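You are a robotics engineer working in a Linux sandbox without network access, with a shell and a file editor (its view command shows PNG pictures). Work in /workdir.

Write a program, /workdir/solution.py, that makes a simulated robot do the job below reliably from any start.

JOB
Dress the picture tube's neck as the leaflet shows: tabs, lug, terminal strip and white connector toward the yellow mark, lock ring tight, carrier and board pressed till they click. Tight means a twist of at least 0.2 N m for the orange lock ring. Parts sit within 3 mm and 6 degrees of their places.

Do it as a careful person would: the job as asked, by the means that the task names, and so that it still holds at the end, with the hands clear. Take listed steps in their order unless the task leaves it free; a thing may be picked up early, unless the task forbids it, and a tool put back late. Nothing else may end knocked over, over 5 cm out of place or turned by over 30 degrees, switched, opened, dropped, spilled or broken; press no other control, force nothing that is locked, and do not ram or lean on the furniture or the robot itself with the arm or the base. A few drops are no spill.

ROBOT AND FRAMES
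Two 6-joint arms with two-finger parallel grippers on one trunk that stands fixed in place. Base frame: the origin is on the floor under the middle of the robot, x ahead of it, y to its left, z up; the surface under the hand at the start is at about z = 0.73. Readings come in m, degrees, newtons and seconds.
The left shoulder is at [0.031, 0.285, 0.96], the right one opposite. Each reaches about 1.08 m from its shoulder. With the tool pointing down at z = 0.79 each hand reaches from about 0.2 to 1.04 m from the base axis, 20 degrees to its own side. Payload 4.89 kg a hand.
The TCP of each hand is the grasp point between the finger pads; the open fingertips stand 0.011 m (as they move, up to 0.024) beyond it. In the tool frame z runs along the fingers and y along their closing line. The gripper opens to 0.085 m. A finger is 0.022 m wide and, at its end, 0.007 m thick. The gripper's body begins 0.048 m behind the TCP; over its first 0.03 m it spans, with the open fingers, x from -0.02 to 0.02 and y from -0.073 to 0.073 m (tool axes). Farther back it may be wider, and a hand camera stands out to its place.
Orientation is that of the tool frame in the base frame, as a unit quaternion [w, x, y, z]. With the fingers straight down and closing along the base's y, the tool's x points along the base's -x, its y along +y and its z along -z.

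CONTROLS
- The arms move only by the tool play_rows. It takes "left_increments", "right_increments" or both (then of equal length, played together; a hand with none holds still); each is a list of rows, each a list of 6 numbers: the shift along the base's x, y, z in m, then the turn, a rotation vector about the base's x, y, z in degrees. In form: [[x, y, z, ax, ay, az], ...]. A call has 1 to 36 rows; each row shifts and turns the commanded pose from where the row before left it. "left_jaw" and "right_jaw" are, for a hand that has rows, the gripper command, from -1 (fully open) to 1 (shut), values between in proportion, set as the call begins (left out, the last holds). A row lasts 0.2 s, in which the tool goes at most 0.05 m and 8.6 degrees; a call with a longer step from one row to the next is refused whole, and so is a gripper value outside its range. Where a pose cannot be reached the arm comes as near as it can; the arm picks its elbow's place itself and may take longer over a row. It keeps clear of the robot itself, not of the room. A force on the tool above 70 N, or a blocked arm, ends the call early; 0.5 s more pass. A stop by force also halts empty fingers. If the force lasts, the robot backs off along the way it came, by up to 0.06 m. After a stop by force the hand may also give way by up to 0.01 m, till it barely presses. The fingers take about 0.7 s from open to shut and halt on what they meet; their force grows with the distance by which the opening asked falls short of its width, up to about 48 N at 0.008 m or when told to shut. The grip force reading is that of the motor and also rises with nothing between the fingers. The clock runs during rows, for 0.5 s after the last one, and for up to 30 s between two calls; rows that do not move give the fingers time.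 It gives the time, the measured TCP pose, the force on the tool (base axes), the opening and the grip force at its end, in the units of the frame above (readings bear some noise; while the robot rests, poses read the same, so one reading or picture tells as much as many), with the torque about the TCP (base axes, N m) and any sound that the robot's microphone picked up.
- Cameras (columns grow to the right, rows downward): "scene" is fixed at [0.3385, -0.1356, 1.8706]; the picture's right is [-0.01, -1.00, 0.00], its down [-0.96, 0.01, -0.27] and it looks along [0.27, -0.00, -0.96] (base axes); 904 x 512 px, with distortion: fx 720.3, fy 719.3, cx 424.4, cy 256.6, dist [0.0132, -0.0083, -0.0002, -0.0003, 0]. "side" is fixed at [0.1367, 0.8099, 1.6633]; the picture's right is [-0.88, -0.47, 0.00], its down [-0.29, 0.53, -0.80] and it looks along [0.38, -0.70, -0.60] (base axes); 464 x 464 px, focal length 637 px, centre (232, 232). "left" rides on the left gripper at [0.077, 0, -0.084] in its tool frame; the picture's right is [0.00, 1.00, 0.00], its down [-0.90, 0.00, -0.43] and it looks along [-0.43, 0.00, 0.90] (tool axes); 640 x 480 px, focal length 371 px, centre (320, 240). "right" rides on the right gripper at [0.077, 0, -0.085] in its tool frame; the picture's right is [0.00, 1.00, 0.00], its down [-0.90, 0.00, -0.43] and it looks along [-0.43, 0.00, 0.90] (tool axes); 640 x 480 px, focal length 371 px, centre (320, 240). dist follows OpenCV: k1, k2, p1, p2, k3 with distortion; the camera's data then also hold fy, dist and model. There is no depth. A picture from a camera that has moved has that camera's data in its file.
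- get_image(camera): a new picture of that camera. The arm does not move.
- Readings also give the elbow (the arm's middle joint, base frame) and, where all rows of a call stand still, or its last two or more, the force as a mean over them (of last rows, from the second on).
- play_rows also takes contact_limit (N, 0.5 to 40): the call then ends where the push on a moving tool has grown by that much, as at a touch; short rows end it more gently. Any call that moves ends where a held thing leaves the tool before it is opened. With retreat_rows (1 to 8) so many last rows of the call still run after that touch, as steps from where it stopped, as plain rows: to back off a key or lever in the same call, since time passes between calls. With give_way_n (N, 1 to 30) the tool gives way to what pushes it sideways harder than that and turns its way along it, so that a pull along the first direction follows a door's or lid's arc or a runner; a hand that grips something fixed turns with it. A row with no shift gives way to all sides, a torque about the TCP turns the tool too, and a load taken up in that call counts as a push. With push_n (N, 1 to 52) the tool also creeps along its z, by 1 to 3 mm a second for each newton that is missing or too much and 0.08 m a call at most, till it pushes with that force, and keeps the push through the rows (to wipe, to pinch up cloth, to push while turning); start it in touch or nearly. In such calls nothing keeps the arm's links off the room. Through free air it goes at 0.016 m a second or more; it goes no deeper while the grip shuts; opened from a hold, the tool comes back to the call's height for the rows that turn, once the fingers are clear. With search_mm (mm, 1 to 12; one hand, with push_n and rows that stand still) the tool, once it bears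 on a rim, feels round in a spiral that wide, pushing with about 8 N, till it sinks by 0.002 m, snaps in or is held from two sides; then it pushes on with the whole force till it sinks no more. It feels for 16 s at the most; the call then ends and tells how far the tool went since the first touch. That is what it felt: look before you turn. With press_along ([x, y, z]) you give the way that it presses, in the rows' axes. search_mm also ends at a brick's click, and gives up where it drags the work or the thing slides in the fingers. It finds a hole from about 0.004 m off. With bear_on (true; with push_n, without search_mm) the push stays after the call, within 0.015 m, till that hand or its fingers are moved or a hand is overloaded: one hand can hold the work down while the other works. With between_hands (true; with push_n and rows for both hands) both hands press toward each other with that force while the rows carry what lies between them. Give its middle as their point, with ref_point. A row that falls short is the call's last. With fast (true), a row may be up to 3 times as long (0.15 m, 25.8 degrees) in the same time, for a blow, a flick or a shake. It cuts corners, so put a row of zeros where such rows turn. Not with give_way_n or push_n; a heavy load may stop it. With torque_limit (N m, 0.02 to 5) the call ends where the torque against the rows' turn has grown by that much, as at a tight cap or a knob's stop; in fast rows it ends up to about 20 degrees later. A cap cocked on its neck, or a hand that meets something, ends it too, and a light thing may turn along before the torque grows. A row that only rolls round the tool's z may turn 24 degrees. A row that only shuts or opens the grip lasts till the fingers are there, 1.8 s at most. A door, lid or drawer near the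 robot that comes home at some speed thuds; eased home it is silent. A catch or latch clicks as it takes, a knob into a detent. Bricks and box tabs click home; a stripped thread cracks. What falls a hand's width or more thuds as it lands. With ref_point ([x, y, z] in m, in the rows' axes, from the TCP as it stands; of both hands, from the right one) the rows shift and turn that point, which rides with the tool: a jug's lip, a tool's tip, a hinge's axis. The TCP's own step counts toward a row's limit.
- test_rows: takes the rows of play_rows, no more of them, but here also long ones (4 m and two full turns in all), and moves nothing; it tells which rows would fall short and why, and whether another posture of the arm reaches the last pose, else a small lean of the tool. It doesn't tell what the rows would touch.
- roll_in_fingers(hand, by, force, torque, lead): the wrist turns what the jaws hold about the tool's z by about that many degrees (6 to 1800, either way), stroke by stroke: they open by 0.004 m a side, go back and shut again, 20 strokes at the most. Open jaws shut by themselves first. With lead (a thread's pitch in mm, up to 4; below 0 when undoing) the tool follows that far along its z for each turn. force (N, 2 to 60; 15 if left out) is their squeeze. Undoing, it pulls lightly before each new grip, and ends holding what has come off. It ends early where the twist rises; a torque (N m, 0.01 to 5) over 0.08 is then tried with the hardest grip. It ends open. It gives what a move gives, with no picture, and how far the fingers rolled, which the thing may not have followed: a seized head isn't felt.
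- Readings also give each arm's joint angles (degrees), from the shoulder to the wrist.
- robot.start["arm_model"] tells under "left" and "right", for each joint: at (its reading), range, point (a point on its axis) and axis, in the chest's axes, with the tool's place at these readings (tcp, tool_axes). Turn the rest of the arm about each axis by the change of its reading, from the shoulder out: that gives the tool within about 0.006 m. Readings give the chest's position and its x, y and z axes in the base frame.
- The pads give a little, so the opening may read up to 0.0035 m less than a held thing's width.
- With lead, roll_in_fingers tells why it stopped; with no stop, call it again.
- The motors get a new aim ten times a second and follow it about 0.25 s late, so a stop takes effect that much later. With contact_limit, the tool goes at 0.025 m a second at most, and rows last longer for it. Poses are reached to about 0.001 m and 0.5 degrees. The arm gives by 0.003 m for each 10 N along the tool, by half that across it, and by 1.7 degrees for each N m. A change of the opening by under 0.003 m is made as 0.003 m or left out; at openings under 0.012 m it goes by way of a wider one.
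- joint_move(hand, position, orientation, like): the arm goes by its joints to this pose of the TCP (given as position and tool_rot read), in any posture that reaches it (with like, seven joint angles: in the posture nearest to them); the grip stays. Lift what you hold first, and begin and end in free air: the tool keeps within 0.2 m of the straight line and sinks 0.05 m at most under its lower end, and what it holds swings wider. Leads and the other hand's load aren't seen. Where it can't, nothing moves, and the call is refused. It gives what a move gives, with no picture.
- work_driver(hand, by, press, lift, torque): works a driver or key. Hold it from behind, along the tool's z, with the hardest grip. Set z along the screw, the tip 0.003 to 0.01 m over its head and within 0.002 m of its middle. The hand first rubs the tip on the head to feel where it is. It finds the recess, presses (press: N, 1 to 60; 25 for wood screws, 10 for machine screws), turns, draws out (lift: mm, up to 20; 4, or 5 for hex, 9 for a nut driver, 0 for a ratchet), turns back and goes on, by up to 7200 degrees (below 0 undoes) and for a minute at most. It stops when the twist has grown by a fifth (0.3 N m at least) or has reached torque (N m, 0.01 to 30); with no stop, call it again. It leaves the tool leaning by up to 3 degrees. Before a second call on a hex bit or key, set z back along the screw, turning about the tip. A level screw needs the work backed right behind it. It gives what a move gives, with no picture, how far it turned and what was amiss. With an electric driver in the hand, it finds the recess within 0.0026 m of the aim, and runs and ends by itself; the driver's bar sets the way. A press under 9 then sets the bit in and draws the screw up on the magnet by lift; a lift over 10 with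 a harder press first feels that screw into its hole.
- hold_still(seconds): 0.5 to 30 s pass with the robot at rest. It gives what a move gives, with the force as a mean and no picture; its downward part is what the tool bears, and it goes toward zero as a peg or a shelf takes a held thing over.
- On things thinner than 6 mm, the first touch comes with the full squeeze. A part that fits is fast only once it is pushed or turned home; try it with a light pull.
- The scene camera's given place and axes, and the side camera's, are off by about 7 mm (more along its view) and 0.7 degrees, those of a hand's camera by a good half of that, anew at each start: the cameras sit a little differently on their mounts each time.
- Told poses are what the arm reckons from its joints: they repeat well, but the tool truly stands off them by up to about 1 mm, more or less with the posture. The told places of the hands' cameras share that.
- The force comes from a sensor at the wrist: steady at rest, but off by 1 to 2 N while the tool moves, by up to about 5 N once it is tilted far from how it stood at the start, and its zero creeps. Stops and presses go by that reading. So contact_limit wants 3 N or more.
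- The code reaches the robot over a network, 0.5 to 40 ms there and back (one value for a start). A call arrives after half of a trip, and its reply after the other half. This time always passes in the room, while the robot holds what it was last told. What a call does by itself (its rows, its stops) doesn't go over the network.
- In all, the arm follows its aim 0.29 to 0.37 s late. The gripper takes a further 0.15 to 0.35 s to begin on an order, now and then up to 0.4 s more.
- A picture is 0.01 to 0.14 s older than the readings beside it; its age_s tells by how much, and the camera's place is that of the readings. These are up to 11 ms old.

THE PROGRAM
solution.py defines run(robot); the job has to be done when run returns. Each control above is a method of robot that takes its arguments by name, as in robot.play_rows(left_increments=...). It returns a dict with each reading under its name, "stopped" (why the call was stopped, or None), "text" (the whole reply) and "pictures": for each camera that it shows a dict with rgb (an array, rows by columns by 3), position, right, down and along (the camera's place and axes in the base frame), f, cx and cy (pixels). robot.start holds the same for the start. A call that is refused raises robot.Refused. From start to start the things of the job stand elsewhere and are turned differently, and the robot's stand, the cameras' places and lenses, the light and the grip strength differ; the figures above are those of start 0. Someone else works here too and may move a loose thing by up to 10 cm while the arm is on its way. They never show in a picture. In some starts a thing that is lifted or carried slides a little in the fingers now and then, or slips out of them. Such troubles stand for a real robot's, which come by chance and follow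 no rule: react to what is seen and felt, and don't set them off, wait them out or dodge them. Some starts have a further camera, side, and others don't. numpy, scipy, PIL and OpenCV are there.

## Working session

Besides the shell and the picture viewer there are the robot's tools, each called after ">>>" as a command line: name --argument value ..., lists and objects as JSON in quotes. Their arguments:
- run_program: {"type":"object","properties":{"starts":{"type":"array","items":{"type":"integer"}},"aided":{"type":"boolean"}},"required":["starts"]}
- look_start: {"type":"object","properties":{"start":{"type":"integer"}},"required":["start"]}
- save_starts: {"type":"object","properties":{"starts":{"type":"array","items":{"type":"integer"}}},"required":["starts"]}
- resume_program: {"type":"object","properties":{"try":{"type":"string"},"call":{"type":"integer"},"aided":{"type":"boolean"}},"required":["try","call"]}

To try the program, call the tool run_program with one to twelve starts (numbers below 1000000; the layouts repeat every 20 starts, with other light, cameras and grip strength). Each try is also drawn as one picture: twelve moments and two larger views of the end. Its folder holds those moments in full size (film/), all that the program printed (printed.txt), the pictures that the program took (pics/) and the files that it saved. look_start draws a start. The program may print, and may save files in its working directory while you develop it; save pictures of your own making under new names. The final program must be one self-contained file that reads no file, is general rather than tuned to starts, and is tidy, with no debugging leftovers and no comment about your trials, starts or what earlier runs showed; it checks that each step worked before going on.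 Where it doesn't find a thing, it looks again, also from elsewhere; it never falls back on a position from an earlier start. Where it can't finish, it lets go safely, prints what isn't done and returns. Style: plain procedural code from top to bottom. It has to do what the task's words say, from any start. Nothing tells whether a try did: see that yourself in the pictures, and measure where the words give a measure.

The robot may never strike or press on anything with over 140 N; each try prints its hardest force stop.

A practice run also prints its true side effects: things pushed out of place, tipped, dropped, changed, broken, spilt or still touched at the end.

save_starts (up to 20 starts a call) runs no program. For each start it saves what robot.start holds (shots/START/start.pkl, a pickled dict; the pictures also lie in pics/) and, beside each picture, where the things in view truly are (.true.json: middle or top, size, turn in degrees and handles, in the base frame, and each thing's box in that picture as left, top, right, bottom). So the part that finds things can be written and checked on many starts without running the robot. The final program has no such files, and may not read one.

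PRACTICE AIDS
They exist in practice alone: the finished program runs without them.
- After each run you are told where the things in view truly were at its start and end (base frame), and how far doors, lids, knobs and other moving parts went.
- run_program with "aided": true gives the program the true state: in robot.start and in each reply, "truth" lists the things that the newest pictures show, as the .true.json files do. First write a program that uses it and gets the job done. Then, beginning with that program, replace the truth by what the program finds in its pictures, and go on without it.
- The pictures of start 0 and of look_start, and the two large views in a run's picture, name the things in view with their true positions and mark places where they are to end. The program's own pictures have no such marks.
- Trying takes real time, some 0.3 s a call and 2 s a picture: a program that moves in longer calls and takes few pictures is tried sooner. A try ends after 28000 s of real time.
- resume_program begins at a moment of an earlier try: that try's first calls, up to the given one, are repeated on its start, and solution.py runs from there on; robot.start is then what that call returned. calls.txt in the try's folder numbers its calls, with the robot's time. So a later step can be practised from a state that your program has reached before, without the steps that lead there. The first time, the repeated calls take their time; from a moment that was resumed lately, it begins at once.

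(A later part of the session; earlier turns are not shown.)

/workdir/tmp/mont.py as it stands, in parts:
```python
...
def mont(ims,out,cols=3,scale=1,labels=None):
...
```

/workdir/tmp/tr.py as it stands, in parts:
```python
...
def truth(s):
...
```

```bash
cd /workdir && ls . dev tmp runs | head -100 && cat dev/base.py dev/base2.py dev/exp3.py
```

```text
.:
dev
pics
runs
shots
solution.py
start0
tmp

dev:
base.py
base2.py
exp1.py
exp2.py
exp3.py

runs:
002_start0
003_start0
004_start0
005_start0
006_start0
007_start0
008_start0
009_start0
010_start0
011_start0
012_start0
013_start3
014_start1
014_start11
014_start14
014_start15
014_start18
014_start2
014_start3
014_start4
014_start5
014_start7
014_start8
014_start9

tmp:
a.png
all0.png
all1.png
b.png
cal.py
geo.py
mont.py
tr.py
import numpy as np, cv2, pickle, time
from scipy.spatial.transform import Rotation as Rot
S={}
DOWN=np.diag([-1.,1,-1])
def note(r):
    S['last']=r; return r
def pose(h):
    r=S['last']; q=r[h+'_tool_rot']
    return np.array(r[h+'_position'],float), Rot.from_quat([q[1],q[2],q[3],q[0]]).as_matrix()
def ori(yaw=0,tilt=0,roll=0):
    return Rot.from_euler('z',yaw,degrees=True).as_matrix()@Rot.from_euler('y',-tilt,degrees=True).as_matrix()@Rot.from_euler('x',roll,degrees=True).as_matrix()@DOWN
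def jawcmd(w): return float(np.clip(1-2*w/0.085,-1,1))
def move(robot,h,p=None,R=None,w=None,step=0.045,turn=8.0,still=0,**kw):
    p0,R0=pose(h)
    d=np.zeros(3) if p is None else np.array(p)-p0
    rv=np.zeros(3) if R is None else Rot.from_matrix(R@R0.T).as_rotvec(degrees=True)
    n=int(max(1,np.ceil(np.linalg.norm(d)/step),np.ceil(np.linalg.norm(rv)/turn)))
    rows=[list(map(float,np.r_[d,rv]/n))]*n+[[0.]*6]*still
    while rows:
        a={h+'_increments':rows[:36]}; rows=rows[36:]
        if w is not None: a[h+'_jaw']=jawcmd(w)
        r=note(robot.play_rows(**a,**kw))
        if r['stopped']: print('stopped',r['stopped']); break
    return r
def show(tag,h='right'):
    r=S['last']; print(tag,r[h+'_position'],'F',r[h+'_force'],'Tz',r[h+'_ft_torque'][2],'w',r[h+'_gripper_width'],r[h+'_grip_force'])
def snap(robot,h,tag=''):
    r=robot.get_image(camera=h)
    pic=r['pictures'][h]
    if h in('left','right'): pic['tcp'],pic['R']=pose(h)
    pic['tag']=tag
    S.setdefault('pics',[]).append(pic)
    return pic
def dump():
    print(' '*1500+'.')
    pickle.dump(S.get('pics',[]),open('pics.pkl','wb'))
CMD={}
H='right'
def ext(w): return float(np.interp(w,[0,.01,.028,.042,.055,.07,.085],[.0244,.0244,.0237,.0222,.020,.0163,.011]))
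def rows(robot,rs,w=None,h=None,**kw):
    h=h or H
    a={h+'_increments':[list(map(float,x)) for x in rs]}
    if w is not None: a[h+'_jaw']=jawcmd(w)
    r=note(robot.play_rows(**a,**kw))
    extra=[l for l in r['text'].split('\n') if not l.startswith(('left','right','chest','time_s'))]
    extra=[l[:90] for l in extra if 'as much as was asked' not in l and 'so far' not in l]
    if extra: print('   >>',extra)
    return r
def go(robot,p=None,R=None,w=None,step=0.045,turn=8.0,still=0,h=None,**kw):
    h=h or H
    p0,R0=CMD.get(h) or pose(h)
    p=p0 if p is None else np.array(p,float); R=R0 if R is None else R
    d=p-p0; rv=Rot.from_matrix(R@R0.T).as_rotvec(degrees=True)
    n=int(max(1,np.ceil(np.linalg.norm(d)/step),np.ceil(np.linalg.norm(rv)/turn)))
    rs=[np.r_[d,rv]/n]*n+[[0.]*6]*still
    CMD[h]=(p,R)
    while rs:
        r=rows(robot,rs[:36],w,h,**kw); rs=rs[36:]
        if r['stopped']:
            pm,Rm=pose(h); CMD[h]=(p0+d*((pm-p0)@d)/(d@d),R) if d@d>1e-10 and "row's line" in r['text'] else (pm,Rm); break
    return r
def truth(robot,name,tag=''):
    r=robot.get_image(camera=H); pic=r['pictures'][H]; pic['tcp'],pic['R']=pose(H); pic['tag']=name+' '+tag; pic['w']=S['last'][H+'_gripper_width']; S.setdefault('pics',[]).append(pic)
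    for t in r['truth']:
        if name in t['name']: print('   TRUE',tag,t['name'],t['centre'],t['yaw'],t['tilt'],t['foot_top_z'])
AX=np.array([0.680,-0.145])
def pick(robot,name,xy,tipz,yaw,dia,extra=0.016):
    print('==',name)
    go(robot,[*xy,0.99],ori(yaw),w=dia+extra)
    go(robot,[*xy,tipz+ext(dia)+0.04]); truth(robot,name,'above')
    go(robot,[*xy,tipz+ext(dia)],step=.01)
    go(robot,w=0,still=1); show('gripped')
    go(robot,[*xy,tipz+ext(dia)+0.03],step=.01)
    go(robot,[*xy,1.0],still=2); show('lifted')
def put(robot,name,dia,below,yaw=0,lim=5,zmin=0.875):
    go(robot,[*AX,1.0],ori(yaw))
    go(robot,[*AX,0.93+ext(dia)+below],still=2); show('over'); truth(robot,name,'over')
    go(robot,[*AX,zmin],step=.003,contact_limit=lim); show('down'); truth(robot,name,'down')
def letgo(robot,name,dia):
    go(robot,w=dia+0.008,still=1); truth(robot,name,'open')
    go(robot,[*AX,0.96],step=.02); truth(robot,name,'end')
    go(robot,[*AX,0.99])

def yaws(robot):
    r=robot.get_image(camera=H); Y={t['name'].split()[0]+t['name'][-2:]:t['yaw'] for t in r['truth']}
    return 'blue %d carrier %d rel %d'%(Y['blueng'],Y['blacker'],(Y['orangeng']-Y['blacker']+180)%360-180)
def shot(robot,tag):
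    r=robot.get_image(camera=H); pic=r['pictures'][H]; pic['tcp'],pic['R']=pose(H); pic['tag']=tag; pic['w']=S['last'][H+'_gripper_width']; pic['truth']=r['truth']; S.setdefault('pics',[]).append(pic)
    return r['truth']
OFF={'band':.0036,'red':.0066,'green mag':.0066,'blue':.0066}
def where(T,name,near=None):
    c=[t for t in T if name in t['name']]
    if not c: return None
    if near is not None: c.sort(key=lambda t:np.linalg.norm(np.array(t['centre'])-near))
    t=c[0]; a=np.radians(t['yaw']-90)
    return np.array(t['centre'])-OFF.get(name,0)*np.array([np.cos(a),np.sin(a),0]),t['yaw'],t['tilt']
def run(robot):
    try: main(robot)
    finally: dump()
def main(robot):
    note(robot.start)
    AX[:]=where(robot.start['truth'],'lock')[0][:2]+[.081,.248]
    print('AX',AX)
    go(robot,[0.40,0.45,1.15],h='left')
    T=[]
    for d,o in [([-.06,-.25,1.04],(0,-5,0)),([-.08,0,1.04],(0,-5,0)),([-.07,.22,1.04],(0,-5,0)),([0,0,.98],(90,0,0)),([0,0,.98],(0,25,0)),([0,0,.98],(-90,0,0)),([0,0,.98],(0,-15,20)),([0,0,.98],(0,0,-20))]:
        go(robot,np.array(d)+[*AX,0],ori(*o),still=1); T+=shot(robot,'cal')
    go(robot,[*AX,.95],ori(0),still=1); shot(robot,'tube'); go(robot,[*AX,1.0])
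    c=where(T,'coil')[0]; p=[c[0]-.02,max(c[1],AX[1]-.265)]
    go(robot,[*p,1.0]); go(robot,[*p,.87],still=1); shot(robot,'coil above'); go(robot,[*p,1.0])
    for name,dia,tip,h in [('yoke',.0265,.768,.044),('band',.0325,.756,.008),('carrier',.027,.758,.038),('red',.041,.753,.005),('spacer',.039,.753,.005),('green mag',.041,.753,.005),('spacer',.039,.753,.005),('blue',.041,.753,.005),('lock',.044,.757,.01),('board',.048,.7395,.021)]:
        S['n']=S.get('n',0)+(name=='spacer')
        f=where(T,name,np.array([.6,-.5 if S['n']==1 else .1,.75]))
        if f is None or np.hypot(f[0][0]-.06,f[0][1]+.42)>.85: continue
        c,yaw,_=f
        go(robot,[*c[:2],1.0],ori(0),w=.085); go(robot,[*c[:2],tip+.06],still=1)
        c2,yaw,_=where(shot(robot,name+' above'),name,c)
        if np.linalg.norm(c2-c)>.003: print('MOVED',name,c,c2,S['last']['time_s'])
        c=c2; yaw=(yaw+90+180)%360-180
        if name in('carrier','spacer','lock'): yaw=0
        y1=0
        if abs(yaw)>120: y1=-90*np.sign(yaw); yaw+=y1
        go(robot,[*c[:2],tip+.06],ori(yaw),w=dia+.016,still=1); shot(robot,name+' turned')
        go(robot,[*c[:2],tip+ext(dia)],step=.01); go(robot,w=0,still=1)
        def rel(tag):
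            f=where(shot(robot,name+' '+tag),name,pose(H)[0]); p,R=pose(H)
            if f is None: return np.full(5,99.)
            return np.r_[R.T@(f[0]-p)*1000,(f[1]-np.degrees(np.arctan2(-R[1,0],-R[0,0]))+270)%360-180,f[2]]
        r0=rel('gripped'); t0=S['last']['time_s']
        def chk(tag):
            r1=rel(tag); d=r1-r0; d[3]=(d[3]+180)%360-180
            if np.abs(d).max()>1.6: print('SLID',name,tag,d.round(1),'t',t0,S['last']['time_s'],pose(H)[0],S['last']['right_gripper_width'])
            return r1
        go(robot,[*c[:2],tip+ext(dia)+.03],step=.01); go(robot,[*c[:2],1.0],still=1); chk('lifted')
        go(robot,[*AX,1.0],ori(y1)); go(robot,[*AX,.935+r0[2]/1000+h/2],still=1); r1=chk('over')
        if S['last']['right_gripper_width']<.01: print('LOST',name,where(S['pics'][-1]['truth'],name)); continue
        p,R=pose(H); e=(p+R@r1[:3]/1000)[:2]-AX
        go(robot,[*(AX-e),.875],step=.003,contact_limit=5); shot(robot,name+' down'); z=pose(H)[0][2]
        if name in ('carrier','board'):
            for k in range(18):
                r=go(robot,CMD[H][0]+[0,0,-.0015],still=2)
                if r['right_force'][2]>45 or 'heard' in r: break
            print('press',name,r['right_force'],round(pose(H)[0][2]-z,4),r['right_grip_force'])
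            go(robot,[*(AX-e),pose(H)[0][2]])
        go(robot,w=dia+.008,still=1); go(robot,[*AX,.96],step=.02); go(robot,R=ori(0),w=.085,still=1)
        f=where(shot(robot,name+' end'),name,np.array([*AX,.9])); print('end',name,z,f and (f[0].round(3),f[1:]))
        go(robot,[*AX,1.0])
```

```bash
cd /workdir && cat tmp/geo.py tmp/mont.py tmp/cal.py tmp/tr.py
```

```text
import json,pickle,numpy as np,cv2
def cam(path):
    c=json.load(open(path)); 
    for k in ('position','right','down','along'): c[k]=np.array(c[k],float)
    return c
def ray(c,u,v):
    d=c['along']+c['right']*(u-c['cx'])/c['f']+c['down']*(v-c['cy'])/c.get('fy',c['f'])
    return d/np.linalg.norm(d)
def onz(c,u,v,z):
    d=ray(c,u,v); return c['position']+d*(z-c['position'][2])/d[2]
def tri(obs):
    A=np.zeros((3,3));b=np.zeros(3)
    for c,u,v in obs:
        d=ray(c,u,v);M=np.eye(3)-np.outer(d,d);A+=M;b+=M@c['position']
    return np.linalg.solve(A,b)
def proj(c,P):
    d=np.asarray(P)-c['position']; z=d@c['along']
    return np.stack([c['cx']+c['f']*(d@c['right'])/z,c['cy']+c.get('fy',c['f'])*(d@c['down'])/z],-1)
def rect(c,centre,half,res=0.0001,R=np.eye(3),grid=0.005):
    g=np.arange(-half,half+res/2,res)
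    X,Y=np.meshgrid(g,g)
    P=np.asarray(centre)+np.stack([-Y,-X,0*X],-1)@R.T
    uv=proj(c,P).astype(np.float32)
    im=cv2.remap(c['rgb'],uv[...,0],uv[...,1],cv2.INTER_CUBIC)
    if grid:
        n=len(g)//2;k=int(round(grid/res))
        for i in range(n%k,len(g),k):
            for j in range(n%k,len(g),k): cv2.circle(im,(i,j),2 if (i==n or j==n) else 1,(255,0,255),-1)
    return im
import sys,pickle,numpy as np,cv2
def mont(ims,out,cols=3,scale=1,labels=None):
    ims=[cv2.resize(np.ascontiguousarray(i),None,fx=scale,fy=scale,interpolation=cv2.INTER_CUBIC if scale>1 else cv2.INTER_AREA) for i in ims]
    h=max(i.shape[0] for i in ims);w=max(i.shape[1] for i in ims)
    rows=-(-len(ims)//cols)
    W=np.zeros((rows*h,cols*w,3),np.uint8)
    for k,i in enumerate(ims):
        if i.ndim==2: i=np.dstack([i]*3)
        i=np.ascontiguousarray(i).astype(np.uint8)
        if labels: cv2.putText(i,str(labels[k]),(3,14),0,0.5,(255,255,0),1)
        W[k//cols*h:k//cols*h+i.shape[0],k%cols*w:k%cols*w+i.shape[1]]=i
    cv2.imwrite(out,W[...,::-1])
import pickle,numpy as np,cv2,time,sys
from scipy.spatial.transform import Rotation as Rot
from scipy.optimize import least_squares
def camR(p): return np.array([p['right'],p['down'],p['along']]).T
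def matches(P):
    sift=cv2.SIFT_create(1500)
    F=[sift.detectAndCompute(cv2.cvtColor(p['rgb'],cv2.COLOR_RGB2GRAY),None) for p in P]
    out=[]
    for i in range(len(P)):
        for j in range(i):
            m=[a for a,b in cv2.BFMatcher().knnMatch(F[i][1],F[j][1],k=2) if a.distance<.7*b.distance]
            for a in m: out.append((i,j,*F[i][0][a.queryIdx].pt,*F[j][0][a.trainIdx].pt))
    return np.array(out)
def resid(x,P,M,off=0.25):
    dR=Rot.from_rotvec(x[3:6]).as_matrix()
    Rs=np.array([camR(p) for p in P]); C=np.array([p['position'] for p in P])+Rs@x[:3]; Rs=Rs@dR
    f=P[0]['f']*(1+(x[6] if len(x)>6 else 0)); k1=x[7] if len(x)>7 else 0
    def rays(i,uv):
        n=(uv+off-[320,240])/f; n=n*(1+k1*(n**2).sum(1,keepdims=True))
        d=np.einsum('nij,nj->ni',Rs[i],np.c_[n,np.ones(len(n))]); return d/np.linalg.norm(d,axis=1,keepdims=True)
    i,j=M[:,0].astype(int),M[:,1].astype(int)
    a,b=rays(i,M[:,2:4]),rays(j,M[:,4:6]); t=C[j]-C[i]
    n=np.cross(a,b)
    e=(n*t).sum(1)
    return f*e/np.sqrt((np.cross(t,a)**2).sum(1)+(np.cross(t,b)**2).sum(1))
def cal(P,n=6,M=None):
    if M is None: M=matches(P)
    M=M[np.abs(M[:,2:4]-M[:,4:6]).sum(1)>6]
    x=np.zeros(n)
    M=M[np.abs(resid(x,P,M))<15]
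    for s in (3,1,.4):
        x=least_squares(resid,x,args=(P,M),loss='cauchy',f_scale=s,x_scale=0.001).x
    r=resid(x,P,M)
    return x,r,M
def fix(p,x):
    q=dict(p);R=camR(p);q['position']=p['position']+R@x[:3];R=R@Rot.from_rotvec(x[3:6]).as_matrix()
    q['right'],q['down'],q['along']=R.T; q['cx']=319.5;q['cy']=239.5; return q
if __name__=='__main__':
    P=[p for p in pickle.load(open(sys.argv[1],'rb')) if p['tag']=='cal']
    for p in P: print((p['R'].T@(p['position']-p['tcp'])*1000).round(1),(p['R'].T@camR(p))[:,2].round(4))
    t=time.time();M=matches(P);print(time.time()-t,len(M))
    for n in (6,7,8):
        x,r,M2=cal(P,n,M); print((x[:3]*1000).round(2),np.degrees(x[3:6]).round(3),x[6:].round(4),np.median(np.abs(r)),len(r))
    for sub in ([0,1,2,4,5],[0,1,3,4,6],[0,1,4,7,8],[0,2,5,3,9],[1,4,7,8,9,10,11]):
        x,r,M2=cal(P,6,M[np.isin(M[:,0],sub)&np.isin(M[:,1],sub)]); print(sub,(x[:3]*1000).round(2),(P[0]['R'].T@camR(P[0])@x[:3]*1000).round(2),np.degrees(x[3:6]).round(3),np.median(np.abs(r)),len(r))
import json,glob
import numpy as np
def truth(s):
    d={}
    for c in ['scene','left','right','side']:
        try: t=json.load(open(f'/workdir/shots/{s}/pics/000_{c}.true.json'))
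        except: continue
        for th in t['things']:
            n=th['name']
            if 'spacer' in n: n+= ' L' if th['centre'][1]>-0.15 else ' R'
            d[n]=th
    return d
if __name__=='__main__':
    T=[truth(s) for s in range(20)]
    names=sorted({n for t in T for n in t})
    for n in names:
        print(n)
        if any(k in n for k in ['coil','yoke','board']):
          for s,t in enumerate(T):
            if n in t: th=t[n]; print('  ',s,th['centre'],th['size'],th['yaw'],th['tilt'],th['foot_top_z'],{k:v for k,v in th.items() if k not in ('name','centre','size','yaw','tilt','foot_top_z','box')})
        else:
            c=np.array([t[n]['centre'] for t in T if n in t]); print('  ',c.min(0),c.max(0),[t[n]['yaw'] for t in T if n in t], {tuple(t[n]['size']) for t in T if n in t})
    for t in T:
        a=np.array(t['white spacer ring L']['centre']);b=np.array(t['orange lock ring']['centre'])
        print(np.round(np.degrees(np.arctan2(-(a-b)[0],(a-b)[1])),1),np.linalg.norm(a-b).round(4),end='; ')
```

View /workdir/start0/pics/000_right.png

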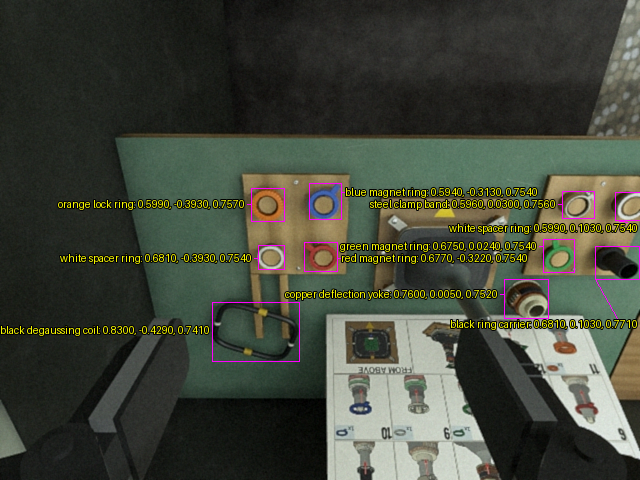

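```bash
cd /workdir && ls runs/014_start11 runs/014_start11/film && cat > /tmp/v.py <<'E'
import pickle,sys
sys.path.insert(0,'/workdir/tmp')
from mont import mont
P=pickle.load(open('/workdir/runs/014_start11/pics.pkl','rb'))
mont([p['rgb'] for p in P[:10]]+[P[10]['rgb'],P[11]['rgb']],'/workdir/tmp/a.png',4,0.75,[p['tag'] for p in P[:12]])
for p in P[:14]:
    print(p['tag'],p['tcp'],[(t['centre'],t['yaw']) for t in p['truth'] if 'leaf' in t['name']] if 'truth' in p else None)
print({t['name'] for p in P[:3] for t in p['truth']})
E
python /tmp/v.py
```

```text
runs/014_start11:
calls.txt
film
film.png
pics
pics.pkl
printed.txt
solution.py

runs/014_start11/film:
00_0s.png
01_17s.png
02_34s.png
03_64s.png
04_85s.png
05_104s.png
06_123s.png
07_148s.png
08_175s.png
09_219s.png
10_261s.png
11_290s.png
cal [ 0.5697 -0.445   1.0401] [([0.82, -0.179, 0.863], -90.0)]
cal [ 0.5496 -0.1946  1.0401] [([0.82, -0.179, 0.863], -90.0)]
cal [0.5597 0.0254 1.0401] [([0.82, -0.179, 0.863], -90.0)]
cal [ 0.6293 -0.194   0.98  ] [([0.82, -0.179, 0.863], -90.0)]
cal [ 0.6288 -0.1944  0.9797] [([0.82, -0.179, 0.863], -90.0)]
cal [ 0.6294 -0.1944  0.98  ] [([0.82, -0.179, 0.863], -90.0)]
cal [ 0.6297 -0.1948  0.9802] [([0.82, -0.179, 0.863], -90.0)]
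cal [ 0.6289 -0.1947  0.98  ] [([0.82, -0.179, 0.863], -90.0)]
tube [ 0.63   -0.1945  0.9504] [([0.82, -0.179, 0.863], -90.0)]
coil above [ 0.7851 -0.4598  0.8701] [([0.82, -0.179, 0.863], -90.0)]
yoke above [ 0.4989 -0.1285  0.8278] [([0.82, -0.179, 0.863], -90.0)]
yoke turned [ 0.499  -0.1285  0.8278] [([0.82, -0.179, 0.863], -90.0)]
yoke gripped [ 0.4994 -0.1281  0.7919] [([0.82, -0.179, 0.863], -90.0)]
yoke lifted [ 0.4993 -0.1277  0.9999] [([0.82, -0.179, 0.863], -90.0)]
{'picture tube leaflet', 'white spacer ring', 'blue magnet ring', 'orange lock ring', 'folded teal t-shirt', 'green neck board', 'red magnet ring', 'steel clamp band', 'copper deflection yoke', 'black degaussing coil', 'green magnet ring', 'black ring carrier'}
```

View /workdir/tmp/a.png

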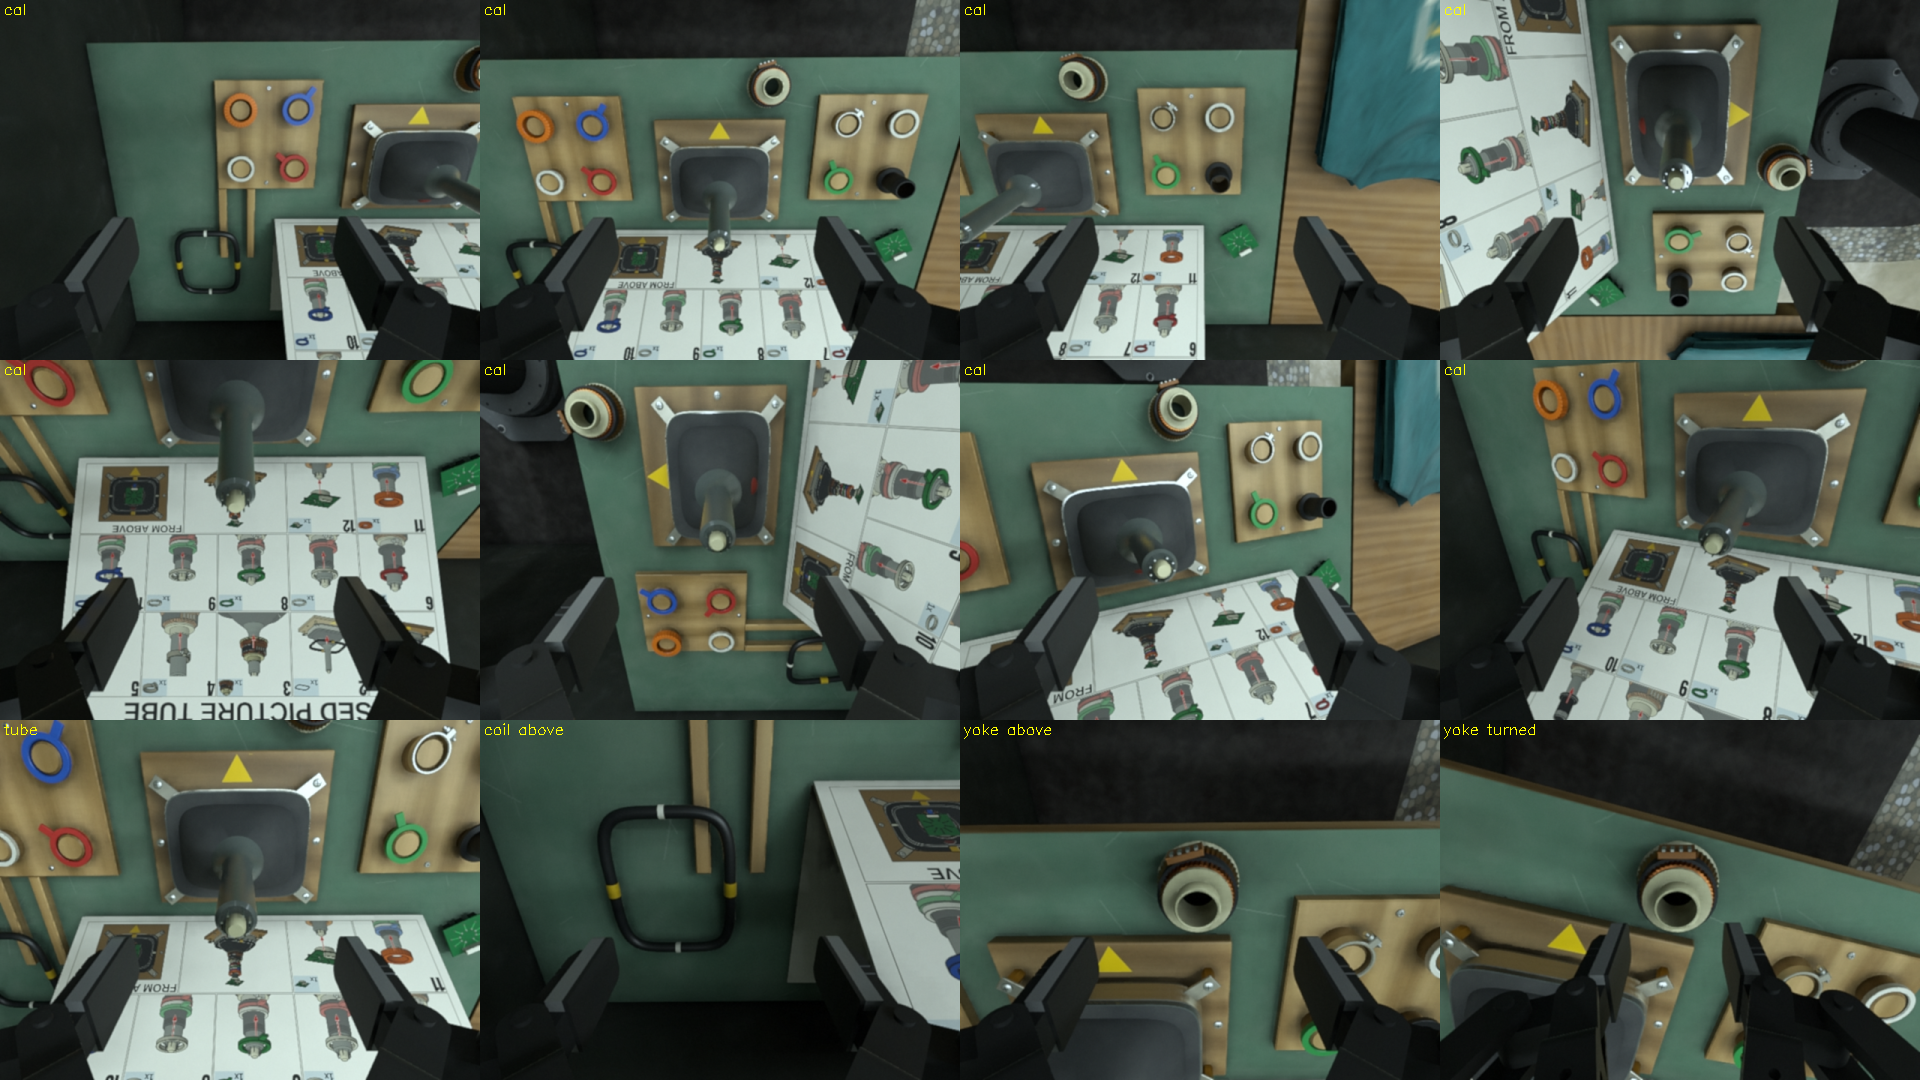

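```bash
cd /workdir && cat > /tmp/v.py <<'E'
import pickle,sys,numpy as np
for s in (4,8,11,15,14,3):
    P=pickle.load(open(f'/workdir/runs/014_start{s}/pics.pkl','rb'))
    last=None
    for p in P:
        c=[(t['centre'],t['yaw'],t['size']) for t in p['truth'] if 'leaf' in t['name']]
        if c and c!=last: print(s,p['tag'],p['tcp'],round(np.degrees(np.arctan2(-p['R'][1,0],-p['R'][0,0]))),p['w'],c); last=c
    print([ (t['name'],t['centre'],t['yaw'],t['tilt']) for t in P[2]['truth'] if 'board' in t['name'] or 'yoke' in t['name']])
E
python /tmp/v.py; python tmp/tr.py | grep -A20 -E "^(green neck|copper|black deg)" | cut -c1-110
```

```text
4 cal [ 0.55   -0.1442  1.0401] 0 0.0852 [([0.847, -0.098, 0.863], -90.0, [0.42, 0.193, 0.265])]
[('copper deflection yoke', [0.71, 0.005, 0.752], -20.0, 0), ('green neck board', [0.737, 0.166, 0.74], 33.0, 0)]
8 cal [ 0.5502 -0.1943  1.0399] 0 0.0853 [([0.842, -0.152, 0.863], -91.0, [0.42, 0.193, 0.265])]
[('copper deflection yoke', [0.505, -0.213, 0.752], -7.0, 0), ('green neck board', [0.727, 0.111, 0.74], -37.0, 0)]
11 cal [ 0.5697 -0.445   1.0401] 0 0.0853 [([0.82, -0.179, 0.863], -90.0, [0.42, 0.193, 0.265])]
[('copper deflection yoke', [0.5, -0.128, 0.752], -75.0, 0), ('green neck board', [0.751, 0.09, 0.74], 122.0, 0)]
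15 cal [ 0.6196 -0.3951  1.0405] 0 0.0852 [([0.865, -0.11, 0.863], -90.0, [0.42, 0.193, 0.265])]
[('copper deflection yoke', [0.564, -0.066, 0.752], -7.0, 0), ('green neck board', [0.767, 0.164, 0.74], 153.0, 0)]
14 cal [ 0.6002 -0.145   1.04  ] 0 0.0851 [([0.894, -0.1, 0.863], -90.0, [0.42, 0.193, 0.265])]
[('copper deflection yoke', [0.76, 0.005, 0.752], -20.0, 0), ('green neck board', [0.593, 0.166, 0.74], -168.0, 0)]
3 cal [ 0.5998 -0.145   1.0402] 0 0.0853 [([0.894, -0.1, 0.863], -90.0, [0.42, 0.193, 0.265])]
[('copper deflection yoke', [0.76, 0.005, 0.752], -20.0, 0), ('green neck board', [0.585, -0.031, 0.74], 146.0, 0)]
black degaussing coil
   0 [0.83, -0.429, 0.741] [0.14, 0.111, 0.014] -110.0 7 [0.727, 0.755] {}
   1 [0.735, -0.45, 0.747] [0.14, 0.111, 0.014] -90.0 0 [0.74, 0.754] {}
   2 [0.846, -0.478, 0.741] [0.14, 0.111, 0.014] -60.0 5 [0.727, 0.755] {}
   3 [0.825, -0.44, 0.742] [0.14, 0.111, 0.014] 162.0 6 [0.726, 0.758] {}
   4 [0.797, -0.477, 0.741] [0.14, 0.111, 0.014] -72.0 5 [0.727, 0.755] {}
   5 [0.859, -0.445, 0.741] [0.14, 0.111, 0.014] 11.0 5 [0.726, 0.756] {}
   6 [0.839, -0.399, 0.741] [0.14, 0.111, 0.014] -91.0 7 [0.727, 0.755] {}
   7 [0.793, -0.589, 0.735] [0.14, 0.111, 0.014] -156.0 0 [0.728, 0.742] {}
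   8 [0.807, -0.448, 0.741] [0.14, 0.111, 0.014] 7.0 6 [0.727, 0.755] {}
   9 [0.854, -0.43, 0.742] [0.14, 0.111, 0.014] -153.0 7 [0.726, 0.757] {}
   10 [0.778, -0.589, 0.735] [0.14, 0.111, 0.014] -13.0 0 [0.728, 0.742] {}
   11 [0.806, -0.499, 0.741] [0.14, 0.111, 0.014] 1.0 5 [0.727, 0.755] {}
   12 [0.854, -0.414, 0.742] [0.14, 0.111, 0.014] 136.0 6 [0.726, 0.758] {}
   13 [0.837, -0.431, 0.742] [0.14, 0.111, 0.014] 119.0 6 [0.726, 0.758] {}
   14 [0.85, -0.467, 0.741] [0.14, 0.111, 0.014] -160.0 7 [0.727, 0.755] {}
   15 [0.837, -0.431, 0.742] [0.14, 0.111, 0.014] 147.0 6 [0.726, 0.759] {}
   16 [0.84, -0.456, 0.741] [0.14, 0.111, 0.014] 24.0 7 [0.727, 0.755] {}
   17 [0.785, -0.4, 0.747] [0.14, 0.111, 0.014] -90.0 0 [0.74, 0.754] {}
   18 [0.824, -0.442, 0.742] [0.14, 0.111, 0.014] -50.0 6 [0.727, 0.758] {}
   19 [0.768, -0.482, 0.742] [0.14, 0.111, 0.014] 136.0 6 [0.726, 0.757] {}
--
copper deflection yoke
   0 [0.76, 0.005, 0.752] [0.059, 0.059, 0.044] -20.0 0 [0.73, 0.774] {}
   1 [0.71, -0.045, 0.752] [0.059, 0.059, 0.044] -20.0 0 [0.73, 0.774] {}
   2 [0.76, 0.005, 0.752] [0.059, 0.059, 0.044] -20.0 0 [0.73, 0.774] {}
   3 [0.76, 0.005, 0.752] [0.059, 0.059, 0.044] -20.0 0 [0.73, 0.774] {}
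   4 [0.71, 0.005, 0.752] [0.059, 0.059, 0.044] -20.0 0 [0.73, 0.774] {}
   5 [0.76, 0.005, 0.752] [0.059, 0.059, 0.044] -20.0 0 [0.73, 0.774] {}
   6 [0.76, 0.005, 0.752] [0.059, 0.059, 0.044] -20.0 0 [0.73, 0.774] {}
   7 [0.71, -0.095, 0.752] [0.059, 0.059, 0.044] -20.0 0 [0.73, 0.774] {}
   8 [0.505, -0.213, 0.752] [0.059, 0.059, 0.044] -7.0 0 [0.73, 0.774] {}
   9 [0.76, 0.005, 0.752] [0.059, 0.059, 0.044] -20.0 0 [0.73, 0.774] {}
   10 [0.71, -0.095, 0.752] [0.059, 0.059, 0.044] -20.0 0 [0.73, 0.774] {}
   11 [0.5, -0.128, 0.752] [0.059, 0.059, 0.044] -75.0 0 [0.73, 0.774] {}
   12 [0.76, 0.005, 0.752] [0.059, 0.059, 0.044] -20.0 0 [0.73, 0.774] {}
   13 [0.76, 0.005, 0.752] [0.059, 0.059, 0.044] -20.0 0 [0.73, 0.774] {}
   14 [0.76, 0.005, 0.752] [0.059, 0.059, 0.044] -20.0 0 [0.73, 0.774] {}
   15 [0.564, -0.066, 0.752] [0.059, 0.059, 0.044] -7.0 0 [0.73, 0.774] {}
   16 [0.76, 0.005, 0.752] [0.059, 0.059, 0.044] -20.0 0 [0.73, 0.774] {}
   17 [0.76, 0.005, 0.752] [0.059, 0.059, 0.044] -20.0 0 [0.73, 0.774] {}
   18 [0.76, 0.005, 0.752] [0.059, 0.059, 0.044] -20.0 0 [0.73, 0.774] {}
   19 [0.71, 0.005, 0.752] [0.059, 0.059, 0.044] -20.0 0 [0.73, 0.774] {}
--
green neck board
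   0 [0.565, 0.158, 0.74] [0.048, 0.048, 0.021] -90.0 0 [0.73, 0.751] {}
   1 [0.553, 0.117, 0.74] [0.048, 0.048, 0.021] 82.0 0 [0.73, 0.751] {}
   2 [0.648, 0.169, 0.74] [0.048, 0.048, 0.021] 86.0 0 [0.73, 0.751] {}
   3 [0.585, -0.031, 0.74] [0.048, 0.048, 0.021] 146.0 0 [0.73, 0.751] {}
   4 [0.737, 0.166, 0.74] [0.048, 0.048, 0.021] 33.0 0 [0.73, 0.751] {}
   5 [0.765, 0.1, 0.74] [0.048, 0.048, 0.021] -70.0 0 [0.73, 0.751] {}
   6 [0.737, 0.164, 0.74] [0.048, 0.048, 0.021] -91.0 0 [0.73, 0.751] {}
   7 [0.783, 0.06, 0.74] [0.048, 0.048, 0.021] -175.0 0 [0.73, 0.751] {}
   8 [0.727, 0.111, 0.74] [0.048, 0.048, 0.021] -37.0 0 [0.73, 0.751] {}
   9 [0.565, -0.045, 0.74] [0.048, 0.048, 0.021] -69.0 0 [0.73, 0.751] {}
   10 [0.685, 0.061, 0.74] [0.048, 0.048, 0.021] -80.0 0 [0.73, 0.751] {}
   11 [0.751, 0.09, 0.74] [0.048, 0.048, 0.021] 122.0 0 [0.73, 0.751] {}
   12 [0.878, 0.164, 0.74] [0.048, 0.048, 0.021] 62.0 0 [0.73, 0.751] {}
   13 [0.748, 0.084, 0.74] [0.048, 0.048, 0.021] -149.0 0 [0.73, 0.751] {}
   14 [0.593, 0.166, 0.74] [0.048, 0.048, 0.021] -168.0 0 [0.73, 0.751] {}
   15 [0.767, 0.164, 0.74] [0.048, 0.048, 0.021] 153.0 0 [0.73, 0.751] {}
   16 [0.795, 0.168, 0.74] [0.048, 0.048, 0.021] 52.0 0 [0.73, 0.751] {}
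   17 [0.808, 0.161, 0.74] [0.048, 0.048, 0.021] -128.0 0 [0.73, 0.751] {}
   18 [0.649, 0.161, 0.74] [0.048, 0.048, 0.021] -177.0 0 [0.73, 0.751] {}
   19 [0.549, 0.168, 0.74] [0.048, 0.048, 0.021] 162.0 0 [0.73, 0.751] {}
```

```bash
cd /workdir && cat > /tmp/v.py <<'E'
import sys; sys.path.insert(0,'tmp')
from tr import truth
import numpy as np
for s in range(20):
    t=truth(s); ax=np.array(t['orange lock ring']['centre'][:2])+[.081,.248]
    l=t['picture tube leaflet']
    f=lambda n:(np.array(t[n]['centre'][:2])-ax).round(3).tolist()+[t[n]['yaw']]
    print(s,ax.round(3),'leaf',f('picture tube leaflet'),'coil',f('black degaussing coil'),t['black degaussing coil']['tilt'],'yoke',f('copper deflection yoke'),'board',f('green neck board'))
print(truth(0).keys())
E
python /tmp/v.py; cat runs/014_start11/printed.txt | head -50
```

```text
AX [ 0.63  -0.195]
end yoke 0.8736 (array([ 0.63 , -0.195,  0.833]), (-90.0, 0))
end band 0.8738 (array([ 0.631, -0.195,  0.849]), (-90.0, 0))
press carrier [-1.1, -0.2, -0.3] -0.0265 36.6
end carrier 0.9368 (array([ 0.63 , -0.195,  0.876]), (90.0, 0))
end red 0.8843 (array([ 0.63 , -0.194,  0.863]), (-90.0, 0))
end spacer 0.8888 (array([ 0.63 , -0.195,  0.868]), (-90.0, 0))
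end green mag 0.8944 (array([ 0.63 , -0.195,  0.873]), (-90.0, 0))
end spacer 0.899 (array([ 0.63 , -0.195,  0.878]), (-90.0, 0))
end blue 0.9037 (array([ 0.63 , -0.195,  0.883]), (-90.0, 0))
end lock 0.9171 (array([ 0.63 , -0.195,  0.895]), (90.0, 0))
                                                                                                                                                                                                                                                                                                                                                                                                                                                                                                                                                                                                                                                                                                                                                                                                                                                                                                                                                                                                                                                                                                                                                                                                                                                                                                                                                                                                                                                                                                                                                            .Traceback (most recent call last):
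  File "/tmp/v.py", line 6, in <module>
    l=t['picture tube leaflet']
      ~^^^^^^^^^^^^^^^^^^^^^^^^
KeyError: 'picture tube leaflet'
```

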